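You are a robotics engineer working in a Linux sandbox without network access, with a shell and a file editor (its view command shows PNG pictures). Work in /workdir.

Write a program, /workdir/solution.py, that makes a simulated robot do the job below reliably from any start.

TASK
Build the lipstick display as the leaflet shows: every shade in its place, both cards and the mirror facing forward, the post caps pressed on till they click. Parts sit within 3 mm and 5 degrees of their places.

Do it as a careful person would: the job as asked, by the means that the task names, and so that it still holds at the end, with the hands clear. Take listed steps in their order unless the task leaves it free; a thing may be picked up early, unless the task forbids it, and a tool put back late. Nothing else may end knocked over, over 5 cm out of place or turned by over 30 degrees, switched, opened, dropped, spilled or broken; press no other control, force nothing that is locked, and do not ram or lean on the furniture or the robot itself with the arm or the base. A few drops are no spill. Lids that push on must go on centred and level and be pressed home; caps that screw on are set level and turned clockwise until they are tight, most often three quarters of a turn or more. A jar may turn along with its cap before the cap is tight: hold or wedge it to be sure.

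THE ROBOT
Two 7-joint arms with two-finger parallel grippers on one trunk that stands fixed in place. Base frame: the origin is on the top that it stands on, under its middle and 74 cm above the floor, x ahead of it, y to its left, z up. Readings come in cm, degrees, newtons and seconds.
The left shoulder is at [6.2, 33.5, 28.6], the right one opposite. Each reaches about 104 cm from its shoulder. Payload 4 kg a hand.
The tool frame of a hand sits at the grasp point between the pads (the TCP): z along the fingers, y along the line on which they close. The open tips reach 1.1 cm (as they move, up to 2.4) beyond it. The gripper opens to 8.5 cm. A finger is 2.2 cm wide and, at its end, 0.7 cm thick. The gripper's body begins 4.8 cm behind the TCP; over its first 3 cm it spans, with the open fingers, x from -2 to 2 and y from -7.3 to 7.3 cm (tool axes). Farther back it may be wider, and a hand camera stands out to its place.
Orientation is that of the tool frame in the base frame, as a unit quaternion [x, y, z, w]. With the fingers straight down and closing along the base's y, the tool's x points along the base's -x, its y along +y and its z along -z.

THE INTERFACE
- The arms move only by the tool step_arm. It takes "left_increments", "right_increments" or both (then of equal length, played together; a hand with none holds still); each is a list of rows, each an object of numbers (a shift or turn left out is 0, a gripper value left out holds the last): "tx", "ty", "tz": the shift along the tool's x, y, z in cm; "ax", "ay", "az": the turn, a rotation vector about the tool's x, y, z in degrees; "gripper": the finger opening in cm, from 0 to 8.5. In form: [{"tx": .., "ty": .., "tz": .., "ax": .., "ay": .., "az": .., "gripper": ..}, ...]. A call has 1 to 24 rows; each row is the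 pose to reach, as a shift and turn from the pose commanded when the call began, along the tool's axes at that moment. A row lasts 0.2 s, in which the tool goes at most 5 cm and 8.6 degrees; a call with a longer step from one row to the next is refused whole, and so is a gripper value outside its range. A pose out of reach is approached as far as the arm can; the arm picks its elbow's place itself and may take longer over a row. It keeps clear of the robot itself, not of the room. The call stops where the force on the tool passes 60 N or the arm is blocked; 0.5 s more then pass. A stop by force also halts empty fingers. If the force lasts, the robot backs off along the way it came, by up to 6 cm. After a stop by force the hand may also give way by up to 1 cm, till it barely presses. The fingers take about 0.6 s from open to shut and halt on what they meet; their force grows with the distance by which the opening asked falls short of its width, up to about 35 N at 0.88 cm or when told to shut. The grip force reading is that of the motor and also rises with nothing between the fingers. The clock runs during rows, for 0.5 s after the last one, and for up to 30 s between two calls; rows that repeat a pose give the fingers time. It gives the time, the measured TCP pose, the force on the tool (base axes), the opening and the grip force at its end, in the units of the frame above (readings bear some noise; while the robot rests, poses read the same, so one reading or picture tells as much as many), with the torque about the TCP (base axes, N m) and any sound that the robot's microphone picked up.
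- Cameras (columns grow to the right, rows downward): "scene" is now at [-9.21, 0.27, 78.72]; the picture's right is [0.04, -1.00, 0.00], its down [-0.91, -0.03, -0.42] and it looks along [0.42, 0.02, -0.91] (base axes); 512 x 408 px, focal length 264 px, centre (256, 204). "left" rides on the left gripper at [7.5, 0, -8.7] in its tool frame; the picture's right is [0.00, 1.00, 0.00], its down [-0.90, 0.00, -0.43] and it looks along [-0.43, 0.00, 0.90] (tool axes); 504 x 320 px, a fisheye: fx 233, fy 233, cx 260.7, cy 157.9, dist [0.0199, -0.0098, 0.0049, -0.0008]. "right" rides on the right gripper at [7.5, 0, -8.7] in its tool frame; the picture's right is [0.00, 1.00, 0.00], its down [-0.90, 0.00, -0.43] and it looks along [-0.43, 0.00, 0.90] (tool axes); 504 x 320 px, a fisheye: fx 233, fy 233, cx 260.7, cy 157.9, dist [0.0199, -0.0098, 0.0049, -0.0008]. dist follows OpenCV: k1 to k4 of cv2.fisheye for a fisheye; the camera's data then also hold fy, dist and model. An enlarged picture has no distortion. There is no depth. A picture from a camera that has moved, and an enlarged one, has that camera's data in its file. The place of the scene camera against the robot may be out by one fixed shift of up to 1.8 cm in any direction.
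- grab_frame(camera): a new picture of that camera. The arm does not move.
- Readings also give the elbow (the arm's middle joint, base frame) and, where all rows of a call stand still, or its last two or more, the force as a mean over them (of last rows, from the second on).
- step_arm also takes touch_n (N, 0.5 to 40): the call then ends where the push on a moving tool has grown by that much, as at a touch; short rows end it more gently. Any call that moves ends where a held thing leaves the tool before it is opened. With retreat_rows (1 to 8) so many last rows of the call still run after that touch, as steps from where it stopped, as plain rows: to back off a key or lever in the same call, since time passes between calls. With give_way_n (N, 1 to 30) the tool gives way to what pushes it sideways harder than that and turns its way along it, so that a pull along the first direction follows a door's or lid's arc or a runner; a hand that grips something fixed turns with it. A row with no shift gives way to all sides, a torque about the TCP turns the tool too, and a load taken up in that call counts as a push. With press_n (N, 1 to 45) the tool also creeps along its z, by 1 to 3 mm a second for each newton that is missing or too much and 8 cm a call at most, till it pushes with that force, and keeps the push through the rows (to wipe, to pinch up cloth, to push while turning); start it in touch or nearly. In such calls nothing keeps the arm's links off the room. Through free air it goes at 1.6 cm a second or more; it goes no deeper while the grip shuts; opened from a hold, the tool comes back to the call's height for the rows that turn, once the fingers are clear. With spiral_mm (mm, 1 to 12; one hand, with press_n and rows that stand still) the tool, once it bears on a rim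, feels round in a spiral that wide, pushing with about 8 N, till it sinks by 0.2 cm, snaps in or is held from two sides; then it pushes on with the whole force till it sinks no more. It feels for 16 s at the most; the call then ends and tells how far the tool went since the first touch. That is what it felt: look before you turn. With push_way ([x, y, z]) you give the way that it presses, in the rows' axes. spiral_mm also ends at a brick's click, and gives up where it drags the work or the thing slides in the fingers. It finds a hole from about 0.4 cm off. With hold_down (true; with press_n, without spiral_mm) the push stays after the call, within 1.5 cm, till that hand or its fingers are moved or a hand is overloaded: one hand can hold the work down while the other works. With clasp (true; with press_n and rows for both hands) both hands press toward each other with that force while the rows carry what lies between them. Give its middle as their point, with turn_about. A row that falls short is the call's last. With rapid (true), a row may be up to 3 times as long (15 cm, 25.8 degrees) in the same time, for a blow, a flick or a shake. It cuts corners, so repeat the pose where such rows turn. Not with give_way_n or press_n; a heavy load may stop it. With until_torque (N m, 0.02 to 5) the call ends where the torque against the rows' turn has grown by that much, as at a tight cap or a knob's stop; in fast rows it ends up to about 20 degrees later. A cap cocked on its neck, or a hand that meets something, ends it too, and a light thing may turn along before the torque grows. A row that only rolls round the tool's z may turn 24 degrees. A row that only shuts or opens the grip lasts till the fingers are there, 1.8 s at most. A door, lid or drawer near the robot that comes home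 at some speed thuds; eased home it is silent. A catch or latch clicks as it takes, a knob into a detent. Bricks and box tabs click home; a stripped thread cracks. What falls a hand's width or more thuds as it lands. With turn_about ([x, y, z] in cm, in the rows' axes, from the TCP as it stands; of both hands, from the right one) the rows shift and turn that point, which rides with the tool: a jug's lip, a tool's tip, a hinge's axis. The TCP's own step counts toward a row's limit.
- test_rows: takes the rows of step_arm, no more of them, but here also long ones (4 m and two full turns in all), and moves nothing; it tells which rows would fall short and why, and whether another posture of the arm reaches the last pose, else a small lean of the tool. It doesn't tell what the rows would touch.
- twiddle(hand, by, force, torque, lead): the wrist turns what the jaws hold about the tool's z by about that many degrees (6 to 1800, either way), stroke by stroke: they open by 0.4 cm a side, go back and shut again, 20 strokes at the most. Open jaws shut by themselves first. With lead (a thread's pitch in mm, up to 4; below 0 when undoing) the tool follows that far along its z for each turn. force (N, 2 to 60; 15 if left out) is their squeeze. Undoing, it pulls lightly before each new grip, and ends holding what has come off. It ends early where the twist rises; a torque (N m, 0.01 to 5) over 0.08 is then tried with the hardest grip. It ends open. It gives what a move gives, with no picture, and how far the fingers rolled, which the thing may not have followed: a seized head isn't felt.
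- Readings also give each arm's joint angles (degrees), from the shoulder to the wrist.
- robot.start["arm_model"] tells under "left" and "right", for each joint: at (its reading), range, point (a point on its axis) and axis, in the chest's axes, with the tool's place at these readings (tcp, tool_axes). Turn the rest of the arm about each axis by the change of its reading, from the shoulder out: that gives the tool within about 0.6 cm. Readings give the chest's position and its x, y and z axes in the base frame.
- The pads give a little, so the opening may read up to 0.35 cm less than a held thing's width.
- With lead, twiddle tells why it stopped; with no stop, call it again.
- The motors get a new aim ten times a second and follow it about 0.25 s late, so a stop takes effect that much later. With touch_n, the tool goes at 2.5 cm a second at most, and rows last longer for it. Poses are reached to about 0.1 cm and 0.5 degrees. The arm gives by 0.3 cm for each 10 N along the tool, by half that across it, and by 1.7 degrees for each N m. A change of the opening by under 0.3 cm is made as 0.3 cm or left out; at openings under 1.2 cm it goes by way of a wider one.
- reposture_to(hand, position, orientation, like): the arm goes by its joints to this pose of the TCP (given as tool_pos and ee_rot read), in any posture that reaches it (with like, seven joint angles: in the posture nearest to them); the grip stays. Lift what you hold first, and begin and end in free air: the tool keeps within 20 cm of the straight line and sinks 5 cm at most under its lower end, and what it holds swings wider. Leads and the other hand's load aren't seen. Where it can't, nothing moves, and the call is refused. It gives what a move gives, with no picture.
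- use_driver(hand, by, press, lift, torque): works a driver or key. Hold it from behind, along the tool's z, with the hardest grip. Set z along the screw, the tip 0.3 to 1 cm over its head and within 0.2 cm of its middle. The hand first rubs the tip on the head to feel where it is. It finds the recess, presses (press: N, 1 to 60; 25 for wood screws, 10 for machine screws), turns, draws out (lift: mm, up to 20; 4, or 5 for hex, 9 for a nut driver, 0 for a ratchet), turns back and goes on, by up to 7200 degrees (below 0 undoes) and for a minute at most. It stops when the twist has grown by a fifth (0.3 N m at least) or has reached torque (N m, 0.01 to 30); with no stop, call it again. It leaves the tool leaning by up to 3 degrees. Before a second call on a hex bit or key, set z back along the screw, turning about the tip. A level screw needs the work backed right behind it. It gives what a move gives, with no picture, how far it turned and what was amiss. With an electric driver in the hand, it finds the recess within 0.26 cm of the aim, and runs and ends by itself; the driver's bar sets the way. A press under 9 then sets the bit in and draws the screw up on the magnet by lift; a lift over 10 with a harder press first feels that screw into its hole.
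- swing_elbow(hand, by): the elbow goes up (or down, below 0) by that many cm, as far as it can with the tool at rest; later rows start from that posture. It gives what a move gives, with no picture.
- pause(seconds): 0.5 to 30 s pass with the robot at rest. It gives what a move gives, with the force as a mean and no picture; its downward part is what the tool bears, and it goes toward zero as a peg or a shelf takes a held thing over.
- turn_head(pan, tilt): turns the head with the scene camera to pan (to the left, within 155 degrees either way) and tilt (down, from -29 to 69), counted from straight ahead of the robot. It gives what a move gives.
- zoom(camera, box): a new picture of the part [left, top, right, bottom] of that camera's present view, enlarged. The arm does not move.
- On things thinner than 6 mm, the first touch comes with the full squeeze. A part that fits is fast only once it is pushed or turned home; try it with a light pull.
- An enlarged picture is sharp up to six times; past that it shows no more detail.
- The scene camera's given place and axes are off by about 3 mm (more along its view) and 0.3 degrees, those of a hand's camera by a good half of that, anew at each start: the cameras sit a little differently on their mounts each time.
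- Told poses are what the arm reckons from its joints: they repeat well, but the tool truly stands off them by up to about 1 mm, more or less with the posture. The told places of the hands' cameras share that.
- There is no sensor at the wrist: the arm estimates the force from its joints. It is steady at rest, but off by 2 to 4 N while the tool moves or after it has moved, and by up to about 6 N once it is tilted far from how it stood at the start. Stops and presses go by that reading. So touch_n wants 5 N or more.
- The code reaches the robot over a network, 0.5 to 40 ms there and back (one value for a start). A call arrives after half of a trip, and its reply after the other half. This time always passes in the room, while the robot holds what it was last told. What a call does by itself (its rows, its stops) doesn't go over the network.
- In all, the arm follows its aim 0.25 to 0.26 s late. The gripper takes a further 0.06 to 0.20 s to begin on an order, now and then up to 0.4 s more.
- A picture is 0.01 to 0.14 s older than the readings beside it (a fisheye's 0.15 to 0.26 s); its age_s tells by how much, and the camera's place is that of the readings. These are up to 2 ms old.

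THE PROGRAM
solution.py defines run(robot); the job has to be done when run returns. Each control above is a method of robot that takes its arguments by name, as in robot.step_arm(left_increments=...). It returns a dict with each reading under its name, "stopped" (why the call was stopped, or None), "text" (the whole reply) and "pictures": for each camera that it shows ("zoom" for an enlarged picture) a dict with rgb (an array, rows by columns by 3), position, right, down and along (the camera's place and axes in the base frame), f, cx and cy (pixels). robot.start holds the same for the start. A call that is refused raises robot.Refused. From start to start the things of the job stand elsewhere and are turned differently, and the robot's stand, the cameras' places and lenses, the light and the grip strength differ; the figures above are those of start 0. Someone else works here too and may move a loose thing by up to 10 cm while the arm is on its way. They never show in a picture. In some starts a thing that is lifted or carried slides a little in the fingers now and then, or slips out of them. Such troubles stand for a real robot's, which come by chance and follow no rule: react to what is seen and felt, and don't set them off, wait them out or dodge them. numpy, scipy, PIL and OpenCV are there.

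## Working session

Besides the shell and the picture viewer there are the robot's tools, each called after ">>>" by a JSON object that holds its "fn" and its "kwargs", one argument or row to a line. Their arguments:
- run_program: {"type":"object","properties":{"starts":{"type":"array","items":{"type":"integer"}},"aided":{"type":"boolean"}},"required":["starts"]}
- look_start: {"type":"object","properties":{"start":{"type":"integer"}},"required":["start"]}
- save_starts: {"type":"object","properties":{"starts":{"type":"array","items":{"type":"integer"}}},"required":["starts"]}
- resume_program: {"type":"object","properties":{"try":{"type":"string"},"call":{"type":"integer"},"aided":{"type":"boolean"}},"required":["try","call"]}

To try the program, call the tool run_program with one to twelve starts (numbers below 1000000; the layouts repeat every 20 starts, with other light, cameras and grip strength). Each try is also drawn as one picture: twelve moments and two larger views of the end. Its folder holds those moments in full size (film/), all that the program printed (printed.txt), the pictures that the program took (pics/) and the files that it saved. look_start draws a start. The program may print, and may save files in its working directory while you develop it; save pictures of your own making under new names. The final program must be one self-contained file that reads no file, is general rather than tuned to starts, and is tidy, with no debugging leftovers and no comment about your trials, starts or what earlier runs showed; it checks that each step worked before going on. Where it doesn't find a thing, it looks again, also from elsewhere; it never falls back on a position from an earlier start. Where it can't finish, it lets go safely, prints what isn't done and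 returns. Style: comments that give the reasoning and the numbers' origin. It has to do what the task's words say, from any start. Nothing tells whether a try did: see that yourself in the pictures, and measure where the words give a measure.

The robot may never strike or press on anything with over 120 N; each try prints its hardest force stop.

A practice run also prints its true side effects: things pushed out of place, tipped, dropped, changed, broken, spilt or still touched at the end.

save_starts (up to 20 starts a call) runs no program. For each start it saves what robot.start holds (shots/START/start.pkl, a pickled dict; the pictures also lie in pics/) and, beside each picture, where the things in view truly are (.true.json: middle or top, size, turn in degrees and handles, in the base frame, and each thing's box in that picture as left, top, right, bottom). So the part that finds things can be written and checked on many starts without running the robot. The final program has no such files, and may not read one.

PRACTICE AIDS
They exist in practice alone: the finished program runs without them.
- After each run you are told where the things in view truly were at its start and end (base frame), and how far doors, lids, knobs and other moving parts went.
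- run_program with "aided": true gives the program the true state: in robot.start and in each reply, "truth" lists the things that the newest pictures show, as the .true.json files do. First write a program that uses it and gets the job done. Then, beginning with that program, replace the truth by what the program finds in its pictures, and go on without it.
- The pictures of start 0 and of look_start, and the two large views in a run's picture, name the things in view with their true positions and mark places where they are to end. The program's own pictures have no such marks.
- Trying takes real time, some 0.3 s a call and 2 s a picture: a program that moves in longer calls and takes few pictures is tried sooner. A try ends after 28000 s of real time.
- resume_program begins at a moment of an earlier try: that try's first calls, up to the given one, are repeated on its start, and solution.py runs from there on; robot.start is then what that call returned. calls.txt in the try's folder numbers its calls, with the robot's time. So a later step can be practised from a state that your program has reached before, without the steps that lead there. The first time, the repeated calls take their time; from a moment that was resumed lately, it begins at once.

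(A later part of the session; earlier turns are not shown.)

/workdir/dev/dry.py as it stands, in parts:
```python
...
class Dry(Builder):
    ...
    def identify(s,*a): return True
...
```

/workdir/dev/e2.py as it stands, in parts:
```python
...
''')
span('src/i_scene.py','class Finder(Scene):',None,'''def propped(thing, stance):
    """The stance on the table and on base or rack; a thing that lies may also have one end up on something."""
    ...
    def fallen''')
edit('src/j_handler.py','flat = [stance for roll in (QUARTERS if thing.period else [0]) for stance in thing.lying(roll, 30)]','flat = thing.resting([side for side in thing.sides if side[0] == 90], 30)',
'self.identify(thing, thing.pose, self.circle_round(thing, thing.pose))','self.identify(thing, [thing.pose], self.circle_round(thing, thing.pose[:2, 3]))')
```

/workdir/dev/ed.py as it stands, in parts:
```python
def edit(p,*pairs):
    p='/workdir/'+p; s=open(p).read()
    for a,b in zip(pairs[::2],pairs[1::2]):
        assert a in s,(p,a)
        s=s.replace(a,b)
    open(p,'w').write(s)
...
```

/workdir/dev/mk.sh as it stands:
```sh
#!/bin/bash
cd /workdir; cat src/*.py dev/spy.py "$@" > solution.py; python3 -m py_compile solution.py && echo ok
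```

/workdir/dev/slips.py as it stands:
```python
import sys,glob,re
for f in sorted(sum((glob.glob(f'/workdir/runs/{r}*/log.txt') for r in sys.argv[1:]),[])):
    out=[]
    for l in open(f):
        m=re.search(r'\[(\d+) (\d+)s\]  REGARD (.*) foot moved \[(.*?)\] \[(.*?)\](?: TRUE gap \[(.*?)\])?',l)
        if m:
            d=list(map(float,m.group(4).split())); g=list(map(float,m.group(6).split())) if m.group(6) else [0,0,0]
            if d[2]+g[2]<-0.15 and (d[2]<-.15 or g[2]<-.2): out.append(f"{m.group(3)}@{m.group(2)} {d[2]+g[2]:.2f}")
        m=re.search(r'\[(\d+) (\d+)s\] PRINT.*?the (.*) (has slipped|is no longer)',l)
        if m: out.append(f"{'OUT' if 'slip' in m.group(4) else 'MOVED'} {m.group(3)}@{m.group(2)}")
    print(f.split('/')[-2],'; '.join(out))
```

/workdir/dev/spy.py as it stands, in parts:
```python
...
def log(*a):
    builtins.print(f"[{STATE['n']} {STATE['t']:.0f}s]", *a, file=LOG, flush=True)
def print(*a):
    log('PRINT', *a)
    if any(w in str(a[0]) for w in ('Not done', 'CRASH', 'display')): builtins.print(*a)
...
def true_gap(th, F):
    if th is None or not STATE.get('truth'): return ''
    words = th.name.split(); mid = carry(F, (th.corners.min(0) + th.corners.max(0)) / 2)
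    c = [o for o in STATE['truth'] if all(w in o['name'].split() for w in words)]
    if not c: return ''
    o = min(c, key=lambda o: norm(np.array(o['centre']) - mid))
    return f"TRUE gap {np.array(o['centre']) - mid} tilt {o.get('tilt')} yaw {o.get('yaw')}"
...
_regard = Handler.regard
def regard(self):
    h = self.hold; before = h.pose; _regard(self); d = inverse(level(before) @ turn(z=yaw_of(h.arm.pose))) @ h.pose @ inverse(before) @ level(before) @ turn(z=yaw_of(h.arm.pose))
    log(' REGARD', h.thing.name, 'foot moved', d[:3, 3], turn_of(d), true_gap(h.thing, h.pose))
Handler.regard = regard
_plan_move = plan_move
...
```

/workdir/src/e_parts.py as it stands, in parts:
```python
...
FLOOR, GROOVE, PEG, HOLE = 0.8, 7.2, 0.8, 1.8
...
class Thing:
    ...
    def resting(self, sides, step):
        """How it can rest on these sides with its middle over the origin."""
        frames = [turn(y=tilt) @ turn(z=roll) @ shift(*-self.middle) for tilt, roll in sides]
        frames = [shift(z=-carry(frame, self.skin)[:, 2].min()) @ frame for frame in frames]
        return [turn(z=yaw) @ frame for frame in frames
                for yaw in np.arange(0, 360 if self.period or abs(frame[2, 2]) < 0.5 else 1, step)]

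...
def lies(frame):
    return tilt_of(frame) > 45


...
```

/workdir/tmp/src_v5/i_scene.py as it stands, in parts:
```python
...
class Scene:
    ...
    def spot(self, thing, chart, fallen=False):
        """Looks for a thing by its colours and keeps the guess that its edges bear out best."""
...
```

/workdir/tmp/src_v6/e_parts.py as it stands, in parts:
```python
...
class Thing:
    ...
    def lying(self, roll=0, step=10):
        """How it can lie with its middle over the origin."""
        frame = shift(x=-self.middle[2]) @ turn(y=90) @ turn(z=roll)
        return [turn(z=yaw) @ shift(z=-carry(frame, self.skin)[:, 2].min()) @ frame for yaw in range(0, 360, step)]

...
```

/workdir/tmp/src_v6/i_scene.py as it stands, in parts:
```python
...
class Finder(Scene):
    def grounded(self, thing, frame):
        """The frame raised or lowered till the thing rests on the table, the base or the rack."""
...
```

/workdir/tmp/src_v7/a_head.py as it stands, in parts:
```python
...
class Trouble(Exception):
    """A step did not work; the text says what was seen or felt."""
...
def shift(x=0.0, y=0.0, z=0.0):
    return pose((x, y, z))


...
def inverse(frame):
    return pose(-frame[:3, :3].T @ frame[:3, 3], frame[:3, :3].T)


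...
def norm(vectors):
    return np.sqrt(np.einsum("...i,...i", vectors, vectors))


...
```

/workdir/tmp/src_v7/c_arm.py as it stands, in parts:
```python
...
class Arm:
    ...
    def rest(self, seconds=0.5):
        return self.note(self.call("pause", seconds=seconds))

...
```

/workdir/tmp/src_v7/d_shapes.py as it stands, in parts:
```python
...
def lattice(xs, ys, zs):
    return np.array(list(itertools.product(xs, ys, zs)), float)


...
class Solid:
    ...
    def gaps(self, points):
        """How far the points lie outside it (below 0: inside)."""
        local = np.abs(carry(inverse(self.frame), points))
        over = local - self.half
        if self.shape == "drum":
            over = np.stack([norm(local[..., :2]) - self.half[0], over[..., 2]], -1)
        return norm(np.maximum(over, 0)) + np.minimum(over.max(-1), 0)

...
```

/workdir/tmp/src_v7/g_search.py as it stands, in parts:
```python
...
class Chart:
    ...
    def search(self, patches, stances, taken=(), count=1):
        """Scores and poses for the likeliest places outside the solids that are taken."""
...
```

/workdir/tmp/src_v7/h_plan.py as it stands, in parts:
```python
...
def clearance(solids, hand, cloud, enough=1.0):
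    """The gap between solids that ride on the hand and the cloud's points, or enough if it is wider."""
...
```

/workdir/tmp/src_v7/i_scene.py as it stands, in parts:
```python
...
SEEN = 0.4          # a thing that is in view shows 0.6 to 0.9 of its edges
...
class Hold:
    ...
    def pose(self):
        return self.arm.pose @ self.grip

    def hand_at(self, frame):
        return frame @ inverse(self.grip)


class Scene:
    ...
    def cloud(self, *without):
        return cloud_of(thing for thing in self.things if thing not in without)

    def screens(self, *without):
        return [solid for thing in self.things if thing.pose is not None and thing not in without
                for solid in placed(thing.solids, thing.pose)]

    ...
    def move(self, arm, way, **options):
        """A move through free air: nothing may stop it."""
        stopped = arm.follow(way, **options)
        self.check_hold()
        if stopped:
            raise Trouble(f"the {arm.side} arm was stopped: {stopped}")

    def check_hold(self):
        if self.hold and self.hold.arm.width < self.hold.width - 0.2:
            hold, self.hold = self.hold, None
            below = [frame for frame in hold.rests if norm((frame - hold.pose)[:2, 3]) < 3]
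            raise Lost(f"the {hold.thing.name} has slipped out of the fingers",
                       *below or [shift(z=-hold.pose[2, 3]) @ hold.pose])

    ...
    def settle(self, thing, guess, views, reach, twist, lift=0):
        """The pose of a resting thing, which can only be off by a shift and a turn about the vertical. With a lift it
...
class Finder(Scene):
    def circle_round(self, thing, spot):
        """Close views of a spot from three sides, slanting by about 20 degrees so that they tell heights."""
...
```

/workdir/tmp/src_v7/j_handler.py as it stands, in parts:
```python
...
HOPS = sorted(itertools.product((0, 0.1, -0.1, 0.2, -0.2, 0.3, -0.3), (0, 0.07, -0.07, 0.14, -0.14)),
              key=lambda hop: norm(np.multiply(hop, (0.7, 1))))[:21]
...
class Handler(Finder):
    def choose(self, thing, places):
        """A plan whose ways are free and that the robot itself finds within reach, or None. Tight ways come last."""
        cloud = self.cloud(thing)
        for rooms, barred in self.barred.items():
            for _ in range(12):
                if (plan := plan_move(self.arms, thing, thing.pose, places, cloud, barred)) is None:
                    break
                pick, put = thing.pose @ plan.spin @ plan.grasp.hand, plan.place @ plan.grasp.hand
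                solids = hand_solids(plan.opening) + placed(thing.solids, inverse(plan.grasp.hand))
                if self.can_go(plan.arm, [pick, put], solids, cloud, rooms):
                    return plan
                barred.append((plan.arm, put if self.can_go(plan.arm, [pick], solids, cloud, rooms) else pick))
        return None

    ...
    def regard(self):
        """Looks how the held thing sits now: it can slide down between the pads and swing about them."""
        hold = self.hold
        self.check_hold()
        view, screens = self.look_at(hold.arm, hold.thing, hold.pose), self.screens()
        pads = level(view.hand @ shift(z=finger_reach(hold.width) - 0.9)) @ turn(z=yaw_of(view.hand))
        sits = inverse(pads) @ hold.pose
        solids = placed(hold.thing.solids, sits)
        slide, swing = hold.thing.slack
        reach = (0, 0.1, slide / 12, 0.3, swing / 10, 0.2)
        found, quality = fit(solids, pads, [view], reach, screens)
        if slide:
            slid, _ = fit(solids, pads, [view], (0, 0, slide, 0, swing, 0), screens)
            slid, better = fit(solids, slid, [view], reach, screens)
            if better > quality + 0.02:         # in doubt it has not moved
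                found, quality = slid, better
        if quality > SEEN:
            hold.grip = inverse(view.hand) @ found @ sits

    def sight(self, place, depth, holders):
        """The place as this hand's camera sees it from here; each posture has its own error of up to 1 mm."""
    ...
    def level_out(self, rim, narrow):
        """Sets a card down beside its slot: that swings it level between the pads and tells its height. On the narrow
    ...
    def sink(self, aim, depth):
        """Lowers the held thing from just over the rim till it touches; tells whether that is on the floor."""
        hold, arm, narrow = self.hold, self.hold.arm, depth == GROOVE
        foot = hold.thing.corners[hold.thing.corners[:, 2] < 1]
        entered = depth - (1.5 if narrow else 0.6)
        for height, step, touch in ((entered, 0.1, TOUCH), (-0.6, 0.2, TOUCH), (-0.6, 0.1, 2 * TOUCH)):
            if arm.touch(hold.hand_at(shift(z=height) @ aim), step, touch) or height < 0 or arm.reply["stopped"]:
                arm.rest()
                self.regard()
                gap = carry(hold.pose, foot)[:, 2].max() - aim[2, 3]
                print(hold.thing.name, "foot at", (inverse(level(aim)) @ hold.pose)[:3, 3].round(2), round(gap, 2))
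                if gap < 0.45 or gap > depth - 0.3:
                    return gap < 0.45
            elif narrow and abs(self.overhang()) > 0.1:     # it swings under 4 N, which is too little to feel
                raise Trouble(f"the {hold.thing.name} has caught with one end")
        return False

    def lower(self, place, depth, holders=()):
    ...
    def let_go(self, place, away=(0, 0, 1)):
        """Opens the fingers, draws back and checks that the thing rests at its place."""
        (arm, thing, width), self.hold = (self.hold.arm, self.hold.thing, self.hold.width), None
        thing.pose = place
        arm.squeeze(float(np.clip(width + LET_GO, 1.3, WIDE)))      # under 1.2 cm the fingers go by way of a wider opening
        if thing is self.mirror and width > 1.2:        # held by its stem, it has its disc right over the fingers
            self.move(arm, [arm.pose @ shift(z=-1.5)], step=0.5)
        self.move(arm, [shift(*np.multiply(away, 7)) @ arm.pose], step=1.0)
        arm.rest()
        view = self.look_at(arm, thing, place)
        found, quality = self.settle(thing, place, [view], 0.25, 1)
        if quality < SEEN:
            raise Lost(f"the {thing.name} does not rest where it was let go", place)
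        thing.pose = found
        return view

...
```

```bash
cd /workdir; grep -n "post cap\|reposture\|Trouble" runs/027_start38/log.txt | sed -n '1,60p' | cut -c1-230; cd dev; python3 slips.py 01[6-9] 02[0-7] | cut -c1-250
```

```text
1:[8 14s]   reposture_to  [-120.   14.  -35.   84.    8.   85.   -5.] -> [-98.  11.  -6.  85.   1.  84.   2.] moved [ 0.   -0.03 -0.01]
2:[49 56s]   reposture_to  [ -2.   0. -44.  97.   0.  83.  48.] -> [ -2.   0. -44.  97.   0.  83.  48.] moved [-0.01 -0.01 -0.02]
3:[58 64s]   reposture_to  [ 34.  20. -38.  77.  12.  87.  19.] -> [56. 16. -4. 78.  1. 86. 30.] moved [-0.02 -0.03 -0.02]
4:[99 104s]   reposture_to  [-67. -10. -32. 104.  -5.  85. 126.] -> [-35.  -9.  -6. 105.  -1.  84. 118.] moved [-0.04 -0.01  0.04]
5:[116 118s]   reposture_to  [ -9.   1. -52.  96.   1.  84.  47.] -> [ -9.   1. -52.  96.   1.  83.  47.] moved [-0.02  0.   -0.01]
7:[207 208s]   reposture_to  [-48.  14.  59.  86. -12.  86.  17.] -> [-86.  10.   9.  85.  -2.  85.   5.] moved [ 0.01  0.05 -0.03]
22:[274 265s]  fit#13 likeliest post cap d [0.48 0.27 0.  ] [0. 0. 0.] q 0.8 
23:[274 265s]  fit#14 likeliest post cap d [-0.24  0.54  0.  ] [0. 0. 0.] q 0.79 
24:[274 265s]  fit#15 likeliest post cap d [-0.24  0.54  0.  ] [0. 0. 0.] q 0.79 
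48:[320 338s]   reposture_to  [  47.   19.   31.  107.   11.   62. -112.] -> [  33.   18.   13.  107.   17.   64. -119.] moved [ 0.01  0.   -0.03]
69:[362 394s]   reposture_to  [ 29.  29.  33. 111. -22.  46. -74.] -> [ 16.  27.  14. 110. -10.  43. -86.] moved [-0.02 -0.02 -0.04]
90:[405 448s] PLAN post cap [51.28 -1.93  0.  ] yaw -0.0 tilt 0.0 -> left pick yaw 135 to [39.  6. 17.] 0 put yaw 90 lean 0 cost 3.1
91:[413 456s]  fit#53 take post cap d [-0.06  0.01  0.  ] [0. 0. 0.] q 0.81 
93:[417 461s]  fit#54 take post cap d [-0.   -0.02  0.  ] [0. 0. 0.] q 0.8 
95:[421 465s]  fit#55 take post cap d [-0.01  0.01  0.  ] [0. 0. 0.] q 0.76 
97:[425 468s]  fit#56 take post cap d [-0.03 -0.07  0.  ] [0. 0. 0.] q 0.76 
98:[433 480s]  fit#57 regard/lower post cap d [-0.    0.02 -0.07] [-0.01  0.   -0.  ] q 0.36 
99:[433 480s]  fit#58 regard/lower post cap d [ 0.    0.   -0.98] [0. 0. 0.] q 0.36 
100:[433 480s]  fit#59 regard/lower post cap d [-0.    0.02 -1.01] [ 0.01  0.   -0.  ] q 0.35 
101:[433 480s]  REGARD post cap foot moved [ 0.   -0.02  0.02] [-0.01  0.02  0.05] 
102:[436 482s]  fit#60 regard/lower post cap d [ 0.    0.11 -0.01] [-0.02 -0.    0.  ] q 0.28 
103:[436 482s]  fit#61 regard/lower post cap d [0.   0.   0.43] [0. 0. 0.] q 0.4 
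104:[436 482s]  fit#62 regard/lower post cap d [0.   0.05 0.47] [ 0.01 -0.    0.  ] q 0.4 
105:[436 482s]  REGARD post cap foot moved [0.01 0.09 0.46] [-0.04 -0.12  0.07] 
106:[437 482s]  fit#63 sight post cap d [ 0.   -0.06  0.  ] [0. 0. 0.] q 0.66 
108:[442 488s]  fit#64 regard/sink post cap d [ 0.   -0.04 -0.04] [ 0.01 -0.   -0.  ] q 0.32 
109:[442 488s]  fit#65 regard/sink post cap d [0.   0.   0.21] [0. 0. 0.] q 0.43 
110:[442 488s]  fit#66 regard/sink post cap d [ 0.   -0.02  0.19] [-0.01  0.    0.  ] q 0.4 
111:[442 488s]  REGARD post cap foot moved [ 0.01 -0.02  0.19] [-0.02 -0.01  0.06] 
112:[442 488s] PRINT post cap foot at [ 0.01 -0.01  1.1 ] 1.1
113:[445 491s] PRINT Trouble: the post cap has slipped out of the fingers.
114:[445 491s] CIRCLE post cap [39.14  5.54]
116:[469 507s] IDENT#0 post cap 3 2 [39.14  5.54 16.8 ] yaw 90.0 tilt 0.0 -> False
117:[499 540s]   reposture_to  [-46. -17. -40. 106. -11.  86.  98.] -> [  2. -12.  -8. 107.  -2.  84.  81.] moved [-0.01  0.04  0.03]
118:[533 571s]   reposture_to  [-54.  13.  50.  86. -10.  86.  14.] -> [-86.  10.   8.  85.  -2.  84.   4.] moved [ 0.04 -0.05 -0.01]
119:[573 606s]   reposture_to  [-14.   0. -57.  97.   0.  83.  48.] -> [-34.   1. -78.  97.   2.  83.  46.] moved [ 0.01  0.02 -0.01]
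120:[593 622s] CIRCLE post cap [37.14 -5.87]
121:[617 644s] IDENT#1 post cap 3 10 [36.04 -9.87  3.65] yaw 180.0 tilt 90.0 -> False
122:[617 644s] CIRCLE post cap [44.66  9.58]
123:[639 668s]   reposture_to  [-57.  12.  46.  86.  -9.  86.  13.] -> [-86.  10.   8.  85.  -2.  85.   5.] moved [ 0.   -0.01 -0.03]
124:[647 680s]   reposture_to  [ -0.  15. -33.  99.   8.  68. -85.] -> [ 21.  12.  -6. 100.   1.  68. -77.] moved [0.03 0.06 0.04]
125:[650 681s] IDENT#2 post cap 3 10 [44.86  9.58  0.  ] yaw -0.0 tilt 0.0 -> [44.88  9.54 -0.08] yaw -0.0 tilt 1.6 
126:[650 681s] FIND post cap [44.88  9.54 -0.08] yaw -0.0 tilt 1.6  []
127:[650 681s] PLAN post cap [44.88  9.54 -0.08] yaw -0.0 tilt 1.6 -> left pick yaw 180 to [39.  6. 17.] 0 put yaw 90 lean 0 cost 2.9
128:[658 689s]  fit#67 take post cap d [-0.02  0.01  0.  ] [0. 0. 0.] q 0.73 
130:[662 694s]  fit#68 take post cap d [0.02 0.05 0.  ] [0. 0. 0.] q 0.9 
132:[666 698s]  fit#69 take post cap d [-0.02 -0.01  0.  ] [0. 0. 0.] q 0.91 
134:[670 701s]  fit#70 take post cap d [-0.01  0.04  0.  ] [0. 0. 0.] q 0.82 
135:[678 710s]  fit#71 regard/lower post cap d [0.   0.02 0.01] [-0.  0. -0.] q 0.85 
136:[678 710s]  fit#72 regard/lower post cap d [0.   0.   0.02] [0. 0. 0.] q 0.84 
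137:[678 710s]  fit#73 regard/lower post cap d [0.   0.02 0.01] [-0.01 -0.   -0.  ] q 0.85 
138:[678 710s]  REGARD post cap foot moved [-0.05  0.02  0.  ] [ 0.   -0.05  0.08] 
139:[681 712s]  fit#74 regard/lower post cap d [ 0.   -0.01 -0.01] [ 0.01 -0.   -0.  ] q 0.86 
140:[681 712s]  fit#75 regard/lower post cap d [ 0.    0.   -0.01] [0. 0. 0.] q 0.86 
141:[681 712s]  fit#76 regard/lower post cap d [-0.   -0.01 -0.01] [ 0.01  0.   -0.  ] q 0.87 
142:[681 712s]  REGARD post cap foot moved [0.06 0.02 0.  ] [-0.03 -0.05  0.08] 
143:[682 712s]  fit#77 sight post cap d [ 0.01 -0.05  0.  ] [0. 0. 0.] q 0.52 
146:[688 719s]  fit#78 regard/sink post cap d [ 0.    0.02 -0.  ] [-0.01  0.   -0.  ] q 0.78 
147:[688 719s]  fit#79 regard/sink post cap d [ 0.  0. -0.] [0. 0. 0.] q 0.8 
148:[688 719s]  fit#80 regard/sink post cap d [ 0.    0.02 -0.  ] [-0.02  0.   -0.  ] q 0.79 
016_start0 OUT shade strip@731; OUT shade strip@731
016_start2 MOVED post cap@489; shade strip@882 -0.29; shade strip@885 -0.25; shade strip@905 -0.30; shade strip@908 -0.29; shade strip@911 -0.43; shade strip@935 -0.38; shade strip@939 -0.65; shade strip@942 -0.61; shade strip@949 -0.19; shade strip@
016_start6 shade strip@813 -1.07
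016_start7 
017_start0 gloss riser@553 -0.64; mirror@863 -0.72; mirror@920 -0.20; mirror@1055 -0.21; mirror@1086 -0.19; brown lipstick@1508 -0.16
017_start13 
017_start2 
017_start4 post@286 -0.31; header card@400 -0.34; OUT gloss riser@599; wand pot@1114 -0.25
017_start7 
018_start0 OUT orange gloss@441
018_start4 
019_start2 MOVED wand pot@1147
019_start5 MOVED post cap@761
020_start1 OUT post cap@458; OUT post cap@561; gloss riser@669 -0.28; OUT wand pot@1392; wand pot@1452 -0.57; OUT red lipstick@1535; OUT brown lipstick@1765
020_start3 OUT post cap@450; OUT post cap@550; OUT pink gloss@698; MOVED red gloss@734
020_start8 OUT post cap@439; OUT post cap@743; OUT pink gloss@1023; OUT red gloss@1067; OUT pink gloss@1154; OUT red gloss@1332
021_start21 
021_start26 OUT gloss riser@629; gloss riser@704 -0.47; OUT purple lipstick@1388
021_start28 OUT post@333
021_start30 
021_start31 post@332 -0.15
022_start0 
022_start26 post@354 -0.24; post cap@461 -0.47
022_start28 OUT gloss riser@594
022_start4 post@364 -0.29; pink gloss@736 -0.25; mirror@1030 -0.40
023_start20 header card@412 -0.73; header card@425 -1.56; header card@428 -1.49; header card@441 -2.55; header card@453 -2.53; header card@456 -2.54; header card@469 -3.55; header card@480 -3.59; header card@483 -3.59; header card@495 -4.62; header c
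023_start24 MOVED wand pot@1072; OUT beige lipstick@1590
023_start33 post@296 -1.26; post@298 -2.00; orange gloss@709 -0.28; wand pot@979 -0.34
023_start35 
024_start20 
024_start24 
025_start24 
026_start1 OUT post@300; OUT post@676; OUT post@760; OUT pink gloss@914; OUT red gloss@983; OUT mirror@1338; OUT wand pot@1438; OUT mirror@1850; OUT red lipstick@2249; OUT purple lipstick@2349; OUT red lipstick@2442
026_start2 OUT post@312; OUT post@659; OUT pink gloss@938; OUT red gloss@1008; OUT mirror@1173; OUT wand pot@1551; OUT red lipstick@1977; OUT purple lipstick@2167
026_start5 OUT post@291; OUT post@371; OUT post cap@965; OUT post cap@1208; OUT pink gloss@1493; OUT red gloss@1565; MOVED red gloss@1792; OUT mirror@2093; OUT wand pot@2443; OUT red lipstick@3528; OUT purple lipstick@3854
026_start8 OUT post@313; OUT post@442; OUT pink gloss@630; OUT red gloss@706; OUT red gloss@926; OUT mirror@1012; MOVED wand pot@1069; mirror@1189 -0.21; OUT wand pot@1280; OUT red lipstick@1368; OUT purple lipstick@1506; post@2132 -0.69; header card
027_start36 
027_start37 
027_start38 post@368 -0.23; OUT post cap@491; OUT gloss riser@855; shade strip@1222 -0.64; purple lipstick@1500 -0.20
027_start39 
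```

View /workdir/runs/033_start37/film.png

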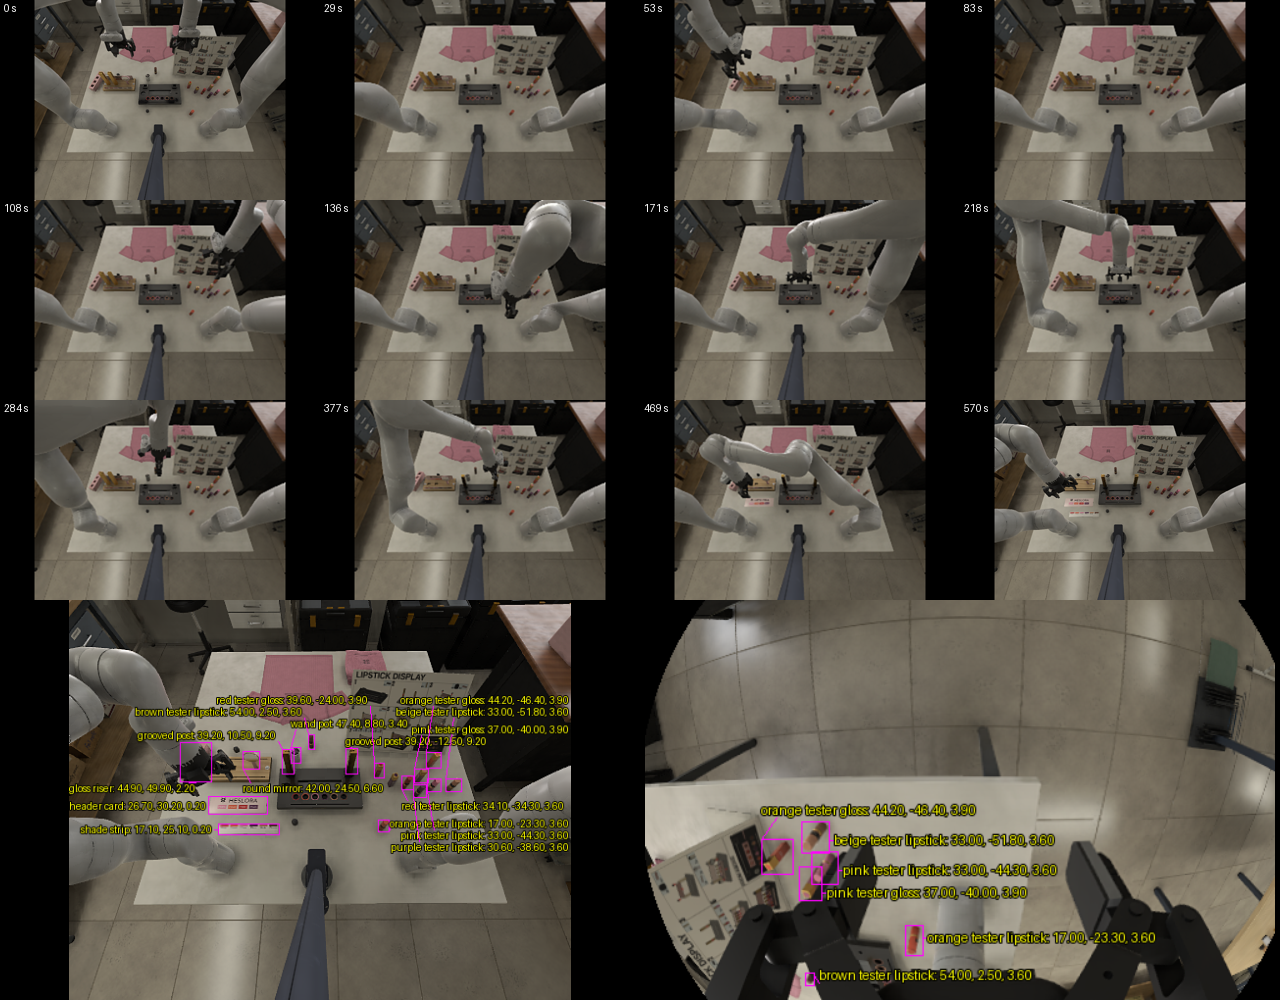

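```bash
cd /workdir; cp -r src tmp/src_v8; cat dev/ed.py dev/dry.py dev/dry2.py dev/all.sh; nproc
```

```text
def edit(p,*pairs):
    p='/workdir/'+p; s=open(p).read()
    for a,b in zip(pairs[::2],pairs[1::2]):
        assert a in s,(p,a)
        s=s.replace(a,b)
    open(p,'w').write(s)
def span(p,first,after,new):
    p='/workdir/'+p; s=open(p).read(); a=s.index(first); b=s.index(after,a+1) if after else len(s)
    open(p,'w').write(s[:a]+new+s[b:])
# dry run of the planning on stored layouts, with no robot:  python dry.py seed_count layouts...
from sv import *
import time, itertools
from dataclasses import replace
G['print']=lambda *a:None
G['fit']=lambda solids,frame,*a:(frame,1)
class FakeRobot:
    class Refused(Exception): pass
    def __init__(s,n): s.start=pickle.load(open(f'{ROOT}/shots/0/start.pkl','rb'))
def fake(arm):
    arm.told=arm.pose
    def follow(way,step=4,grip=None,**o):
        for h in way:
            w=arm.wrist_turn(h); arm.told=h
            if w is not None: arm.reply[arm.side+'_joint angles']=[0]*6+[-arm.sign*w]
        if grip is not None: arm.reply[arm.side+'_grip_width']=grip or arm.want
        arm.reply['stopped']=None; return None
    arm.reply=dict(arm.reply); arm.follow=follow; arm.rest=lambda *a:None; arm.reaches=lambda way:all(arm.wrist_turn(h) is not None for h in way[-1:]); arm.look_round=lambda:[]; arm.call=lambda *a,**k:None; arm.note=lambda r:None
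    def press(*a,**k): arm.clicks+=1
    arm.touch=lambda g,*a:(follow([g]),True)[1]; arm.press=press; arm.raise_elbow=lambda:None; arm.want=0
class Dry(Builder):
    def look_at(s,arm,*a):
        v=type('V',(),{})(); v.hand=arm.pose; return v
    def settle(s,thing,guess,*a,**k): return guess,1
    def identify(s,*a): return True
    def regard(s): pass
    def sight(s,place,*a): return place
    def level_out(s,*a): pass
    def overhang(s): return 0
    def check_hold(s): pass
    def sink(s,aim,depth): s.hold.arm.follow([s.hold.hand_at(aim)]); return True
    def take(s,thing,plan):
        plan.arm.want=plan.grasp.width; s.line+=f" {plan.arm.side[0]}{180-tilt_of(plan.grasp.hand):.0f}:{plan.cost:.0f}"; s.takes+=1; super().take(thing,plan)
def setup(n,seed=0):
    b=Dry(FakeRobot(0)); [fake(a) for a in b.arms]; b.line=''; b.takes=0
    big=pickle.load(open(f'{ROOT}/tmp/big{n}.pkl','rb')); sm=pickle.load(open(f'{ROOT}/tmp/small{n}.pkl','rb'))
    b.base.pose,b.rack.pose,b.leaflet.pose=big['base'],big['rack'],big['leaflet']; b.fill_rack()
    for t in b.loose: t.pose=sm[t.name+str(int(t is b.caps[1]))]
    f=f'{ROOT}/tmp/bare{n}.npy'
    if not os.path.exists(f): np.save(f,Chart([v for s,v in survey(n)[0]],TABLE_LOW,TABLE_HIGH).layer('bare',0))
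    b.bare=np.load(f)
    rng=np.random.default_rng(seed); b0=[replace(t) for t in b.things]
    for t in b.loose if seed else ():
        for _ in range(30):
            a=rng.uniform(0,2*np.pi); P=shift(*rng.uniform(3,10)*np.array([np.cos(a),np.sin(a)]))@t.pose@turn(z=rng.uniform(-20,20))
            if clearance(t.solids,shift(z=.2)@P,b.cloud(t),2.1)>2 and -8<P[0,3]<60 and abs(P[1,3])<68: t.pose=P; break
    feet=cloud_of(b0); b.table=cv2.convexHull(feet[feet[:,2]<1,:2].astype('float32'))
    for a in b.arms: a.follow([shift(z=36-a.pose[2,3])@a.pose]); b.working=None; b.park(a)
    return b
if __name__=='__main__':
  for seed in map(int,sys.argv[1].split(',')):
    for n in map(int,sys.argv[2:]):
        t0=time.time(); b=setup(n,seed)
        def pr(t): b.line+=f' [{t}]'
        G['print']=pr; b.survey=lambda:None; b.build()
        miss=[t.name for t in b.racked+b.loose if t not in b.done]
        if miss: b.line+=f' [MISSING {miss}]'
        if b.takes>19: b.line+=f' [takes {b.takes}]'
        print(n,seed,b.line if os.environ.get('V') else ''.join(__import__('re').findall(r'\[.*?\]',b.line)),round(time.time()-t0),flush=True)
# dry run with drops:  python dry2.py seed kinds layouts...
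from dry import *
import re
G['ROUNDS']=3
kinds=sys.argv[2].split(',')
for n in map(int,sys.argv[3:]):
    seed=int(sys.argv[1]); rng=np.random.default_rng(1000*seed+n); t0=time.time(); b=setup(n,0); out=[]
    chosen=[]
    for k in kinds:
        c=[t for t in b.racked+b.loose if t.name.endswith(k)]; chosen+=[c[i] for i in rng.permutation(len(c))[:2]]
    fallen={}; take=b.take; takes={}
    def dtake(thing,plan):
        home=thing.pose; take(thing,plan); takes[thing]=takes.get(thing,0)+1
        if thing in chosen and thing not in fallen:
            b.hold=None; cloud=b.cloud(thing)
            for _ in range(3000):
                at=home[:2,3]+(plan.place-home)[:2,3]*rng.uniform(0,1)**2+rng.normal(0,5,2)
                st=thing.lying(rng.choice([0,180] if thing is b.mirror else [0,90,180,270] if thing.marks else [0]))
                P=b.grounded(thing,shift(*at)@st[rng.integers(len(st))])
                if (P[2,3]<2.5 or rng.uniform()<.1) and clearance(thing.solids,shift(z=.25)@P,cloud)>.1 and -9<at[0]<60 and abs(at[1])<60: break
            fallen[thing]=P; raise Lost('dropped')
    def find(thing): thing.pose=fallen[thing]
    b.take=dtake; b.find=find; b.survey=lambda:None; msgs=[]
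    G['print']=lambda t:msgs.append(t); b.build()
    for t in chosen:
        if t in fallen: out.append(f"{t.name.split()[-1]}:{takes[t]-1}"+('' if t in b.done else f'-FAIL{carry(fallen[t],t.middle).round().astype(int)}'.replace(' ',',')))
    print(n,' '.join(out),{m for m in msgs if 'dropped' not in m and 'Not' not in m and 'bring' not in m} or '',round(time.time()-t0),flush=True)
    bad=[t for t in chosen if t in fallen and t not in b.done]
    if bad: pickle.dump(dict(n=n,poses=[t.pose for t in b.things],bad=[b.things.index(t) for t in bad]),open(f'{ROOT}/tmp/bad_{seed}_{n}.pkl','wb'))
#!/bin/bash
cd /workdir/dev; export OMP_NUM_THREADS=1 OPENBLAS_NUM_THREADS=1
python3 dry.py $1 0 2 4 6 8 10 12 14 16 18 > ../tmp/d1.txt 2>&1 &
python3 dry.py $1 1 3 5 7 9 11 13 15 17 19 > ../tmp/d2.txt 2>&1; wait; cat ../tmp/d1.txt ../tmp/d2.txt | awk '{ if (NF>3) print; else n++ } END {print n, "clean"}'
2
```

```bash
cd /workdir/dev; python3 - <<'E'
from ed import *
edit('dev/dry2.py',
"""                st=thing.lying(rng.choice([0,180] if thing is b.mirror else [0,90,180,270] if thing.marks else [0]))
                P=b.grounded(thing,shift(*at)@st[rng.integers(len(st))])
                if (P[2,3]<2.5 or rng.uniform()<.1) and clearance(thing.solids,shift(z=.25)@P,cloud)>.1 and -9<at[0]<60 and abs(at[1])<60: break
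""",
"""                st=thing.resting([thing.sides[rng.integers(len(thing.sides))]],7)
                P=shift(*at)@st[rng.integers(len(st))]
                if clearance(thing.solids,shift(z=.25)@P,cloud)>.1 and -9<at[0]<60 and abs(at[1])<60 and min(s.gaps(np.r_[at,.5]) for s in b.screens(thing))>0: break
""")
edit('src/i_scene.py',
"""        if self.hold and self.hold.arm.width < self.hold.width - 0.2:
            hold, self.hold = self.hold, None
            below""",
"""        \"\"\"The opening of a good hold stays the same within 0.1 cm.\"\"\"
        if (hold := self.hold) and hold.arm.width < hold.width - 0.15:
            hold.arm.rest(1)        # the fingers may still be closing
            if hold.arm.width > 0.15:
                hold.width = hold.arm.width
                raise Trouble(f"the {hold.thing.name} has shifted in the fingers")
            self.hold = None
            below""")
edit('src/j_handler.py',
"""        \"\"\"Looks how the held thing sits now: it can slide down between the pads and swing about them.\"\"\"""",
"""        \"\"\"Looks how the held thing sits now, since it can slide down between the pads and swing about them. Tells
        whether it is seen there; a card, edge-on, counts as seen.\"\"\"""",
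"""            hold.grip = inverse(view.hand) @ found @ sits
""","""            hold.grip = inverse(view.hand) @ found @ sits
        return quality > SEEN or not slide
""",
"""        self.regard()
        for hop in [(0, 0)] + HOPS:
            if not any(hold.thing.slack):
                self.level_out(shift(z=depth) @ self.sight(place, depth, holders), depth == GROOVE)
            self.move(arm, [hold.hand_at(shift(z=depth + 1) @ place)])
            arm.rest()
            self.regard()
""","""        self.regard()
        for hop in [(0, 0)] + HOPS:
            if not any(hold.thing.slack):
                self.level_out(shift(z=depth) @ self.sight(place, depth, holders), depth == GROOVE)
            self.move(arm, [hold.hand_at(shift(z=depth + 1) @ place)])
            arm.rest()
            if not self.regard():
                raise Trouble(f"the {hold.thing.name} is not seen between the fingers")
""",
"""        found, quality = self.settle(thing, place, [view], 0.25, 1)
""","""        found, quality = self.settle(thing, place, [view], *(0.7, 4) if lies(place) else (0.25, 1))
""",
"""        \"\"\"Spot by spot, those midway between the arms first, the poses in which the thing has room on the bare table.\"\"\"""",
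"""        \"\"\"Spot by spot, the poses in which the thing has room on the bare table. Spots on the way from the thing to
        where both arms work best come first.\"\"\"""",
"""        cloud = self.cloud(thing)
        spots = itertools.product(range(12, 60, 5), range(-55, 60, 5))
        for x, y in sorted(spots, key=lambda spot: np.hypot(spot[0] - 24, spot[1])):
""","""        cloud, here = self.cloud(thing), (self.hold or thing).pose[:2, 3]
        spots = lattice(range(12, 60, 5), range(-55, 60, 5), [0])[:, :2]
        for x, y in spots[np.argsort(norm(spots - (24, 0)) + 0.7 * norm(spots - here))]:
""")
edit('dev/spy.py',"before = h.pose; _regard(self);","before = h.pose; ok = _regard(self);","""true_gap(h.thing, h.pose))
Handler.regard""","""true_gap(h.thing, h.pose)); return ok
Handler.regard""")
edit('dev/dry.py',"def regard(s): pass","def regard(s): return True")
E
cat > d2.sh <<'E'
#!/bin/bash
cd /workdir/dev; export OMP_NUM_THREADS=1 OPENBLAS_NUM_THREADS=1
python3 dry2.py $1 $2 0 2 4 6 8 10 12 14 16 18 > ../tmp/d1.txt 2>&1 &
python3 dry2.py $1 $2 1 3 5 7 9 11 13 15 17 19 > ../tmp/d2.txt 2>&1; wait; cat ../tmp/d1.txt ../tmp/d2.txt
E
chmod +x d2.sh; cat sv.py | head -20; time ./d2.sh 1 post,mirror,gloss,lipstick,cap,pot
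```

```text
import pickle,glob,sys,os,json
import numpy as np, cv2
from PIL import Image
ROOT='/workdir'
def lib():
    g={}
    for f in sorted(glob.glob(ROOT+'/src/*.py')):
        exec(compile(open(f).read(),f,'exec'),g)
    return g
G=lib(); globals().update({k:v for k,v in G.items() if not k.startswith('__')})
def unpack(d):
    v=View.__new__(View); v.__dict__=dict(d); v.likenesses={}; return v
def survey(n):
    f=glob.glob(f'{ROOT}/runs/0{"09" if n<10 else "10"}_start{n}/survey.pkl')[0]
    d=pickle.load(open(f,'rb')); T=[]
    for s,v,t in d:
        for o in t or []:
            if not any(o['name']==p['name'] and np.hypot(*np.subtract(o['centre'],p['centre'])[:2])<.5 for p in T): T.append(o)
    return [(s,unpack(v)) for s,v,t in d],T
def u8(im): return np.clip(im,0,255).astype('uint8')
Traceback (most recent call last):
  File "/workdir/dev/dry2.py", line 24, in <module>
    G['print']=lambda t:msgs.append(t); b.build()
                                        ~~~~~~~^^
  File "/workdir/src/k_job.py", line 120, in build
    self.attempt(thing, parts[thing])
    ~~~~~~~~~~~~^^^^^^^^^^^^^^^^^^^^^
  File "/workdir/src/k_job.py", line 103, in attempt
    if thing.pose is not None and self.works(action, thing):
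                                  ~~~~~~~~~~^^^^^^^^^^^^^^^
  File "/workdir/src/k_job.py", line 89, in works
    task(thing)
    ~~~~^^^^^^^
  File "/workdir/src/k_job.py", line 24, in into_base
    self.insert(thing, self.base.pose @ shift(*spot, FLOOR) @ turn(z=yaw), rim - FLOOR, [self.base])
    ~~~~~~~~~~~^^^^^^^^^^^^^^^^^^^^^^^^^^^^^^^^^^^^^^^^^^^^^^^^^^^^^^^^^^^^^^^^^^^^^^^^^^^^^^^^^^^^^
  File "/workdir/src/k_job.py", line 21, in insert
    self.let_go(self.lower(self.fetch(thing, place), depth, holders))
                           ~~~~~~~~~~^^^^^^^^^^^^^^
  File "/workdir/src/j_handler.py", line 228, in fetch
    self.identify(thing, [thing.pose], self.circle_round(thing, thing.pose[:2, 3]))
                                       ~~~~~~~~~~~~~~~~~^^^^^^^^^^^^^^^^^^^^^^^^^^
  File "/workdir/src/i_scene.py", line 278, in circle_round
    views.append(self.working.look(circle(reach, 1, *spot)))
                 ~~~~~~~~~~~~~~~~~^^^^^^^^^^^^^^^^^^^^^^^^^
  File "/workdir/src/c_arm.py", line 171, in look
    return self.zoom(*low, *high)
           ~~~~~~~~~^^^^^^^^^^^^^
  File "/workdir/src/c_arm.py", line 183, in zoom
    picture = self.call("zoom", camera=self.side, box=box)["pictures"]["zoom"]
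              ~~~~~~~~~~~~~~~~~~~~~~~~~~~~~~~~~~~~~~~~~~~~^^^^^^^^^^^^
TypeError: 'NoneType' object is not subscriptable
Traceback (most recent call last):
  File "/workdir/dev/dry2.py", line 24, in <module>
    G['print']=lambda t:msgs.append(t); b.build()
                                        ~~~~~~~^^
  File "/workdir/src/k_job.py", line 120, in build
    self.attempt(thing, parts[thing])
    ~~~~~~~~~~~~^^^^^^^^^^^^^^^^^^^^^
  File "/workdir/src/k_job.py", line 103, in attempt
    if thing.pose is not None and self.works(action, thing):
                                  ~~~~~~~~~~^^^^^^^^^^^^^^^
  File "/workdir/src/k_job.py", line 89, in works
    task(thing)
    ~~~~^^^^^^^
  File "/workdir/src/k_job.py", line 24, in into_base
    self.insert(thing, self.base.pose @ shift(*spot, FLOOR) @ turn(z=yaw), rim - FLOOR, [self.base])
    ~~~~~~~~~~~^^^^^^^^^^^^^^^^^^^^^^^^^^^^^^^^^^^^^^^^^^^^^^^^^^^^^^^^^^^^^^^^^^^^^^^^^^^^^^^^^^^^^
  File "/workdir/src/k_job.py", line 21, in insert
    self.let_go(self.lower(self.fetch(thing, place), depth, holders))
                           ~~~~~~~~~~^^^^^^^^^^^^^^
  File "/workdir/src/j_handler.py", line 228, in fetch
    self.identify(thing, [thing.pose], self.circle_round(thing, thing.pose[:2, 3]))
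                                       ~~~~~~~~~~~~~~~~~^^^^^^^^^^^^^^^^^^^^^^^^^^
  File "/workdir/src/i_scene.py", line 278, in circle_round
    views.append(self.working.look(circle(reach, 1, *spot)))
                 ~~~~~~~~~~~~~~~~~^^^^^^^^^^^^^^^^^^^^^^^^^
  File "/workdir/src/c_arm.py", line 171, in look
    return self.zoom(*low, *high)
           ~~~~~~~~~^^^^^^^^^^^^^
  File "/workdir/src/c_arm.py", line 183, in zoom
    picture = self.call("zoom", camera=self.side, box=box)["pictures"]["zoom"]
              ~~~~~~~~~~~~~~~~~~~~~~~~~~~~~~~~~~~~~~~~~~~~^^^^^^^^^^^^
TypeError: 'NoneType' object is not subscriptable
real	0m11.370s
user	0m15.919s
sys	0m0.363s
```

```bash
cd /workdir/dev; python3 - <<'E'
from ed import *
edit('dev/dry.py',"    def identify(s,*a): return True\n","    def identify(s,*a): return True\n    def circle_round(s,*a): return []\n")
E
time ./d2.sh 1 post,mirror,gloss,lipstick,cap,pot 2>&1 | tail -30
cd /workdir; python3 - <<'E'
import glob,re,collections,numpy as np
Q=collections.defaultdict(list)
for f in sorted(glob.glob('runs/0[12][0-9]_*/log.txt')):
    if int(f[5:8])<19: continue
    q=[]
    for l in open(f):
        m=re.search(r'fit#\d+ regard/(\w+) (.*?) d \[.* q ([\d.]+)',l)
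        if m and m.group(1)=='lower': q.append(float(m.group(3))); nm=m.group(2).split()[-1]
        elif 'REGARD' in l and q: Q[nm].append((max(q[0],q[-1]),f[5:16])); q=[]
for k,v in sorted(Q.items()): print(k,len(v),sorted(v)[:4])
E
```

```text
Still running in the background as job /tmp/bash_jobs.1000/385f8a71c9dd (pid 26399).
```

```bash
cd /workdir; cat tmp/d1.txt tmp/d2.txt
```

```text
0 post:3 post:3 mirror:0-FAIL[46,,2,,0] gloss:3 gloss:2 lipstick:3 lipstick:2 cap:3 cap:0-FAIL[55,27,,2] pot:3  94
2 post:3 post:2 mirror:3 gloss:2 gloss:2 lipstick:2 lipstick:3 cap:0-FAIL[39,12,,2] cap:2 pot:2  76
4 post:2 post:2 mirror:1 gloss:2 gloss:3 lipstick:2 lipstick:2 cap:3 cap:0-FAIL[33,-7,,2] pot:2 {'Trouble: the left arm finds no free way.'} 82
6 post:2 post:2 mirror:0-FAIL[29,22,,0] gloss:2 gloss:3 lipstick:3 lipstick:2 cap:2 cap:3 pot:2  49
8 post:2 post:0-FAIL[34,25,,1] mirror:1 gloss:2 gloss:3 lipstick:2 lipstick:2 pot:2  51
10 post:2 post:3 mirror:1 gloss:3 gloss:3 lipstick:0-FAIL[,,7,-41,,,1] lipstick:2 cap:3 cap:3 pot:2  44
12 post:2 post:3 mirror:1 gloss:2 gloss:3 lipstick:2 lipstick:2 cap:3 cap:3 pot:2  22
14 post:3 post:2 mirror:2 gloss:3 gloss:3 lipstick:2 lipstick:2 cap:3 cap:3 pot:3 {'Trouble: the right arm finds no free way.'} 29
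16 post:0-FAIL[39,17,,1] post:2 mirror:2 gloss:3 gloss:3 lipstick:3 lipstick:2 pot:2  59
18 post:3 post:2 mirror:1 gloss:2 gloss:3 lipstick:3 lipstick:2 cap:0-FAIL[41,12,,1] cap:3 pot:2  39
1 post:2 post:0-FAIL[43,,0,,1] mirror:3 gloss:2 gloss:3 lipstick:3 lipstick:3 pot:2  87
3 post:0-FAIL[34,28,,1] post:3 mirror:2 gloss:3 gloss:3 lipstick:3 lipstick:2 pot:3 {'Trouble: the right arm finds no free way.'} 88
5 post:0-FAIL[45,12,,1] post:3 mirror:0-FAIL[34,47,,0] gloss:2 gloss:2 lipstick:2 lipstick:3 pot:3  106
7 post:2 post:2 mirror:2 gloss:3 gloss:2 lipstick:2 lipstick:3 cap:3 cap:2 pot:2 {'Trouble: the left arm finds no free way.'} 65
9 post:2 post:2 mirror:2 gloss:0-FAIL[,41,-17,,,1] gloss:3 lipstick:2 lipstick:4 cap:0-FAIL[,40,-20,,,2] cap:3 pot:2 {'Trouble: the right arm finds no free way.'} 78
11 post:2 post:3 mirror:2 gloss:2 gloss:2 lipstick:2 lipstick:0-FAIL[43,-9,,1] cap:3 cap:2 pot:2  42
13 post:2 post:2 mirror:2 gloss:3 gloss:2 lipstick:3 lipstick:2 cap:3 cap:2 pot:2  25
15 post:0-FAIL[41,27,,1] post:2 mirror:0-FAIL[25,18,,0] gloss:3 gloss:3 lipstick:2 lipstick:0-FAIL[,15,-29,,,1] pot:4  89
```

```bash
sleep 100; cat /tmp/bash_jobs.1000/385f8a71c9dd/stdout | tail -12 | cut -c1-200
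```

```text
13 post:2 post:2 mirror:2 gloss:3 gloss:2 lipstick:3 lipstick:2 cap:3 cap:2 pot:2  25
15 post:0-FAIL[41,27,,1] post:2 mirror:0-FAIL[25,18,,0] gloss:3 gloss:3 lipstick:2 lipstick:0-FAIL[,15,-29,,,1] pot:4  89
17 post:2 post:0-FAIL[44,,0,,1] mirror:2 gloss:3 gloss:3 lipstick:2 lipstick:2 pot:3  73
19 post:3 post:2 mirror:2 gloss:2 gloss:2 lipstick:2 lipstick:3 cap:3 cap:2 pot:3  23
cap 64 [(0.36, '027_start38'), (0.4, '027_start38'), (0.55, '027_start39'), (0.57, '027_start39')]
card 86 [(0.26, '023_start20'), (0.32, '023_start20'), (0.38, '023_start20'), (0.41, '023_start20')]
gloss 142 [(0.77, '027_start38'), (0.79, '020_start8/'), (0.79, '027_start38'), (0.8, '021_start30')]
lipstick 204 [(0.67, '021_start30'), (0.68, '021_start30'), (0.72, '022_start4/'), (0.72, '023_start24')]
mirror 38 [(0.58, '026_start1/'), (0.65, '026_start1/'), (0.71, '022_start28'), (0.72, '022_start26')]
post 92 [(0.53, '023_start33'), (0.54, '023_start33'), (0.75, '021_start26'), (0.75, '021_start26')]
pot 34 [(0.7, '021_start31'), (0.73, '027_start37'), (0.74, '027_start37'), (0.75, '021_start31')]
strip 34 [(0.63, '023_start20'), (0.63, '023_start20'), (0.67, '027_start38'), (0.72, '023_start24')]
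```

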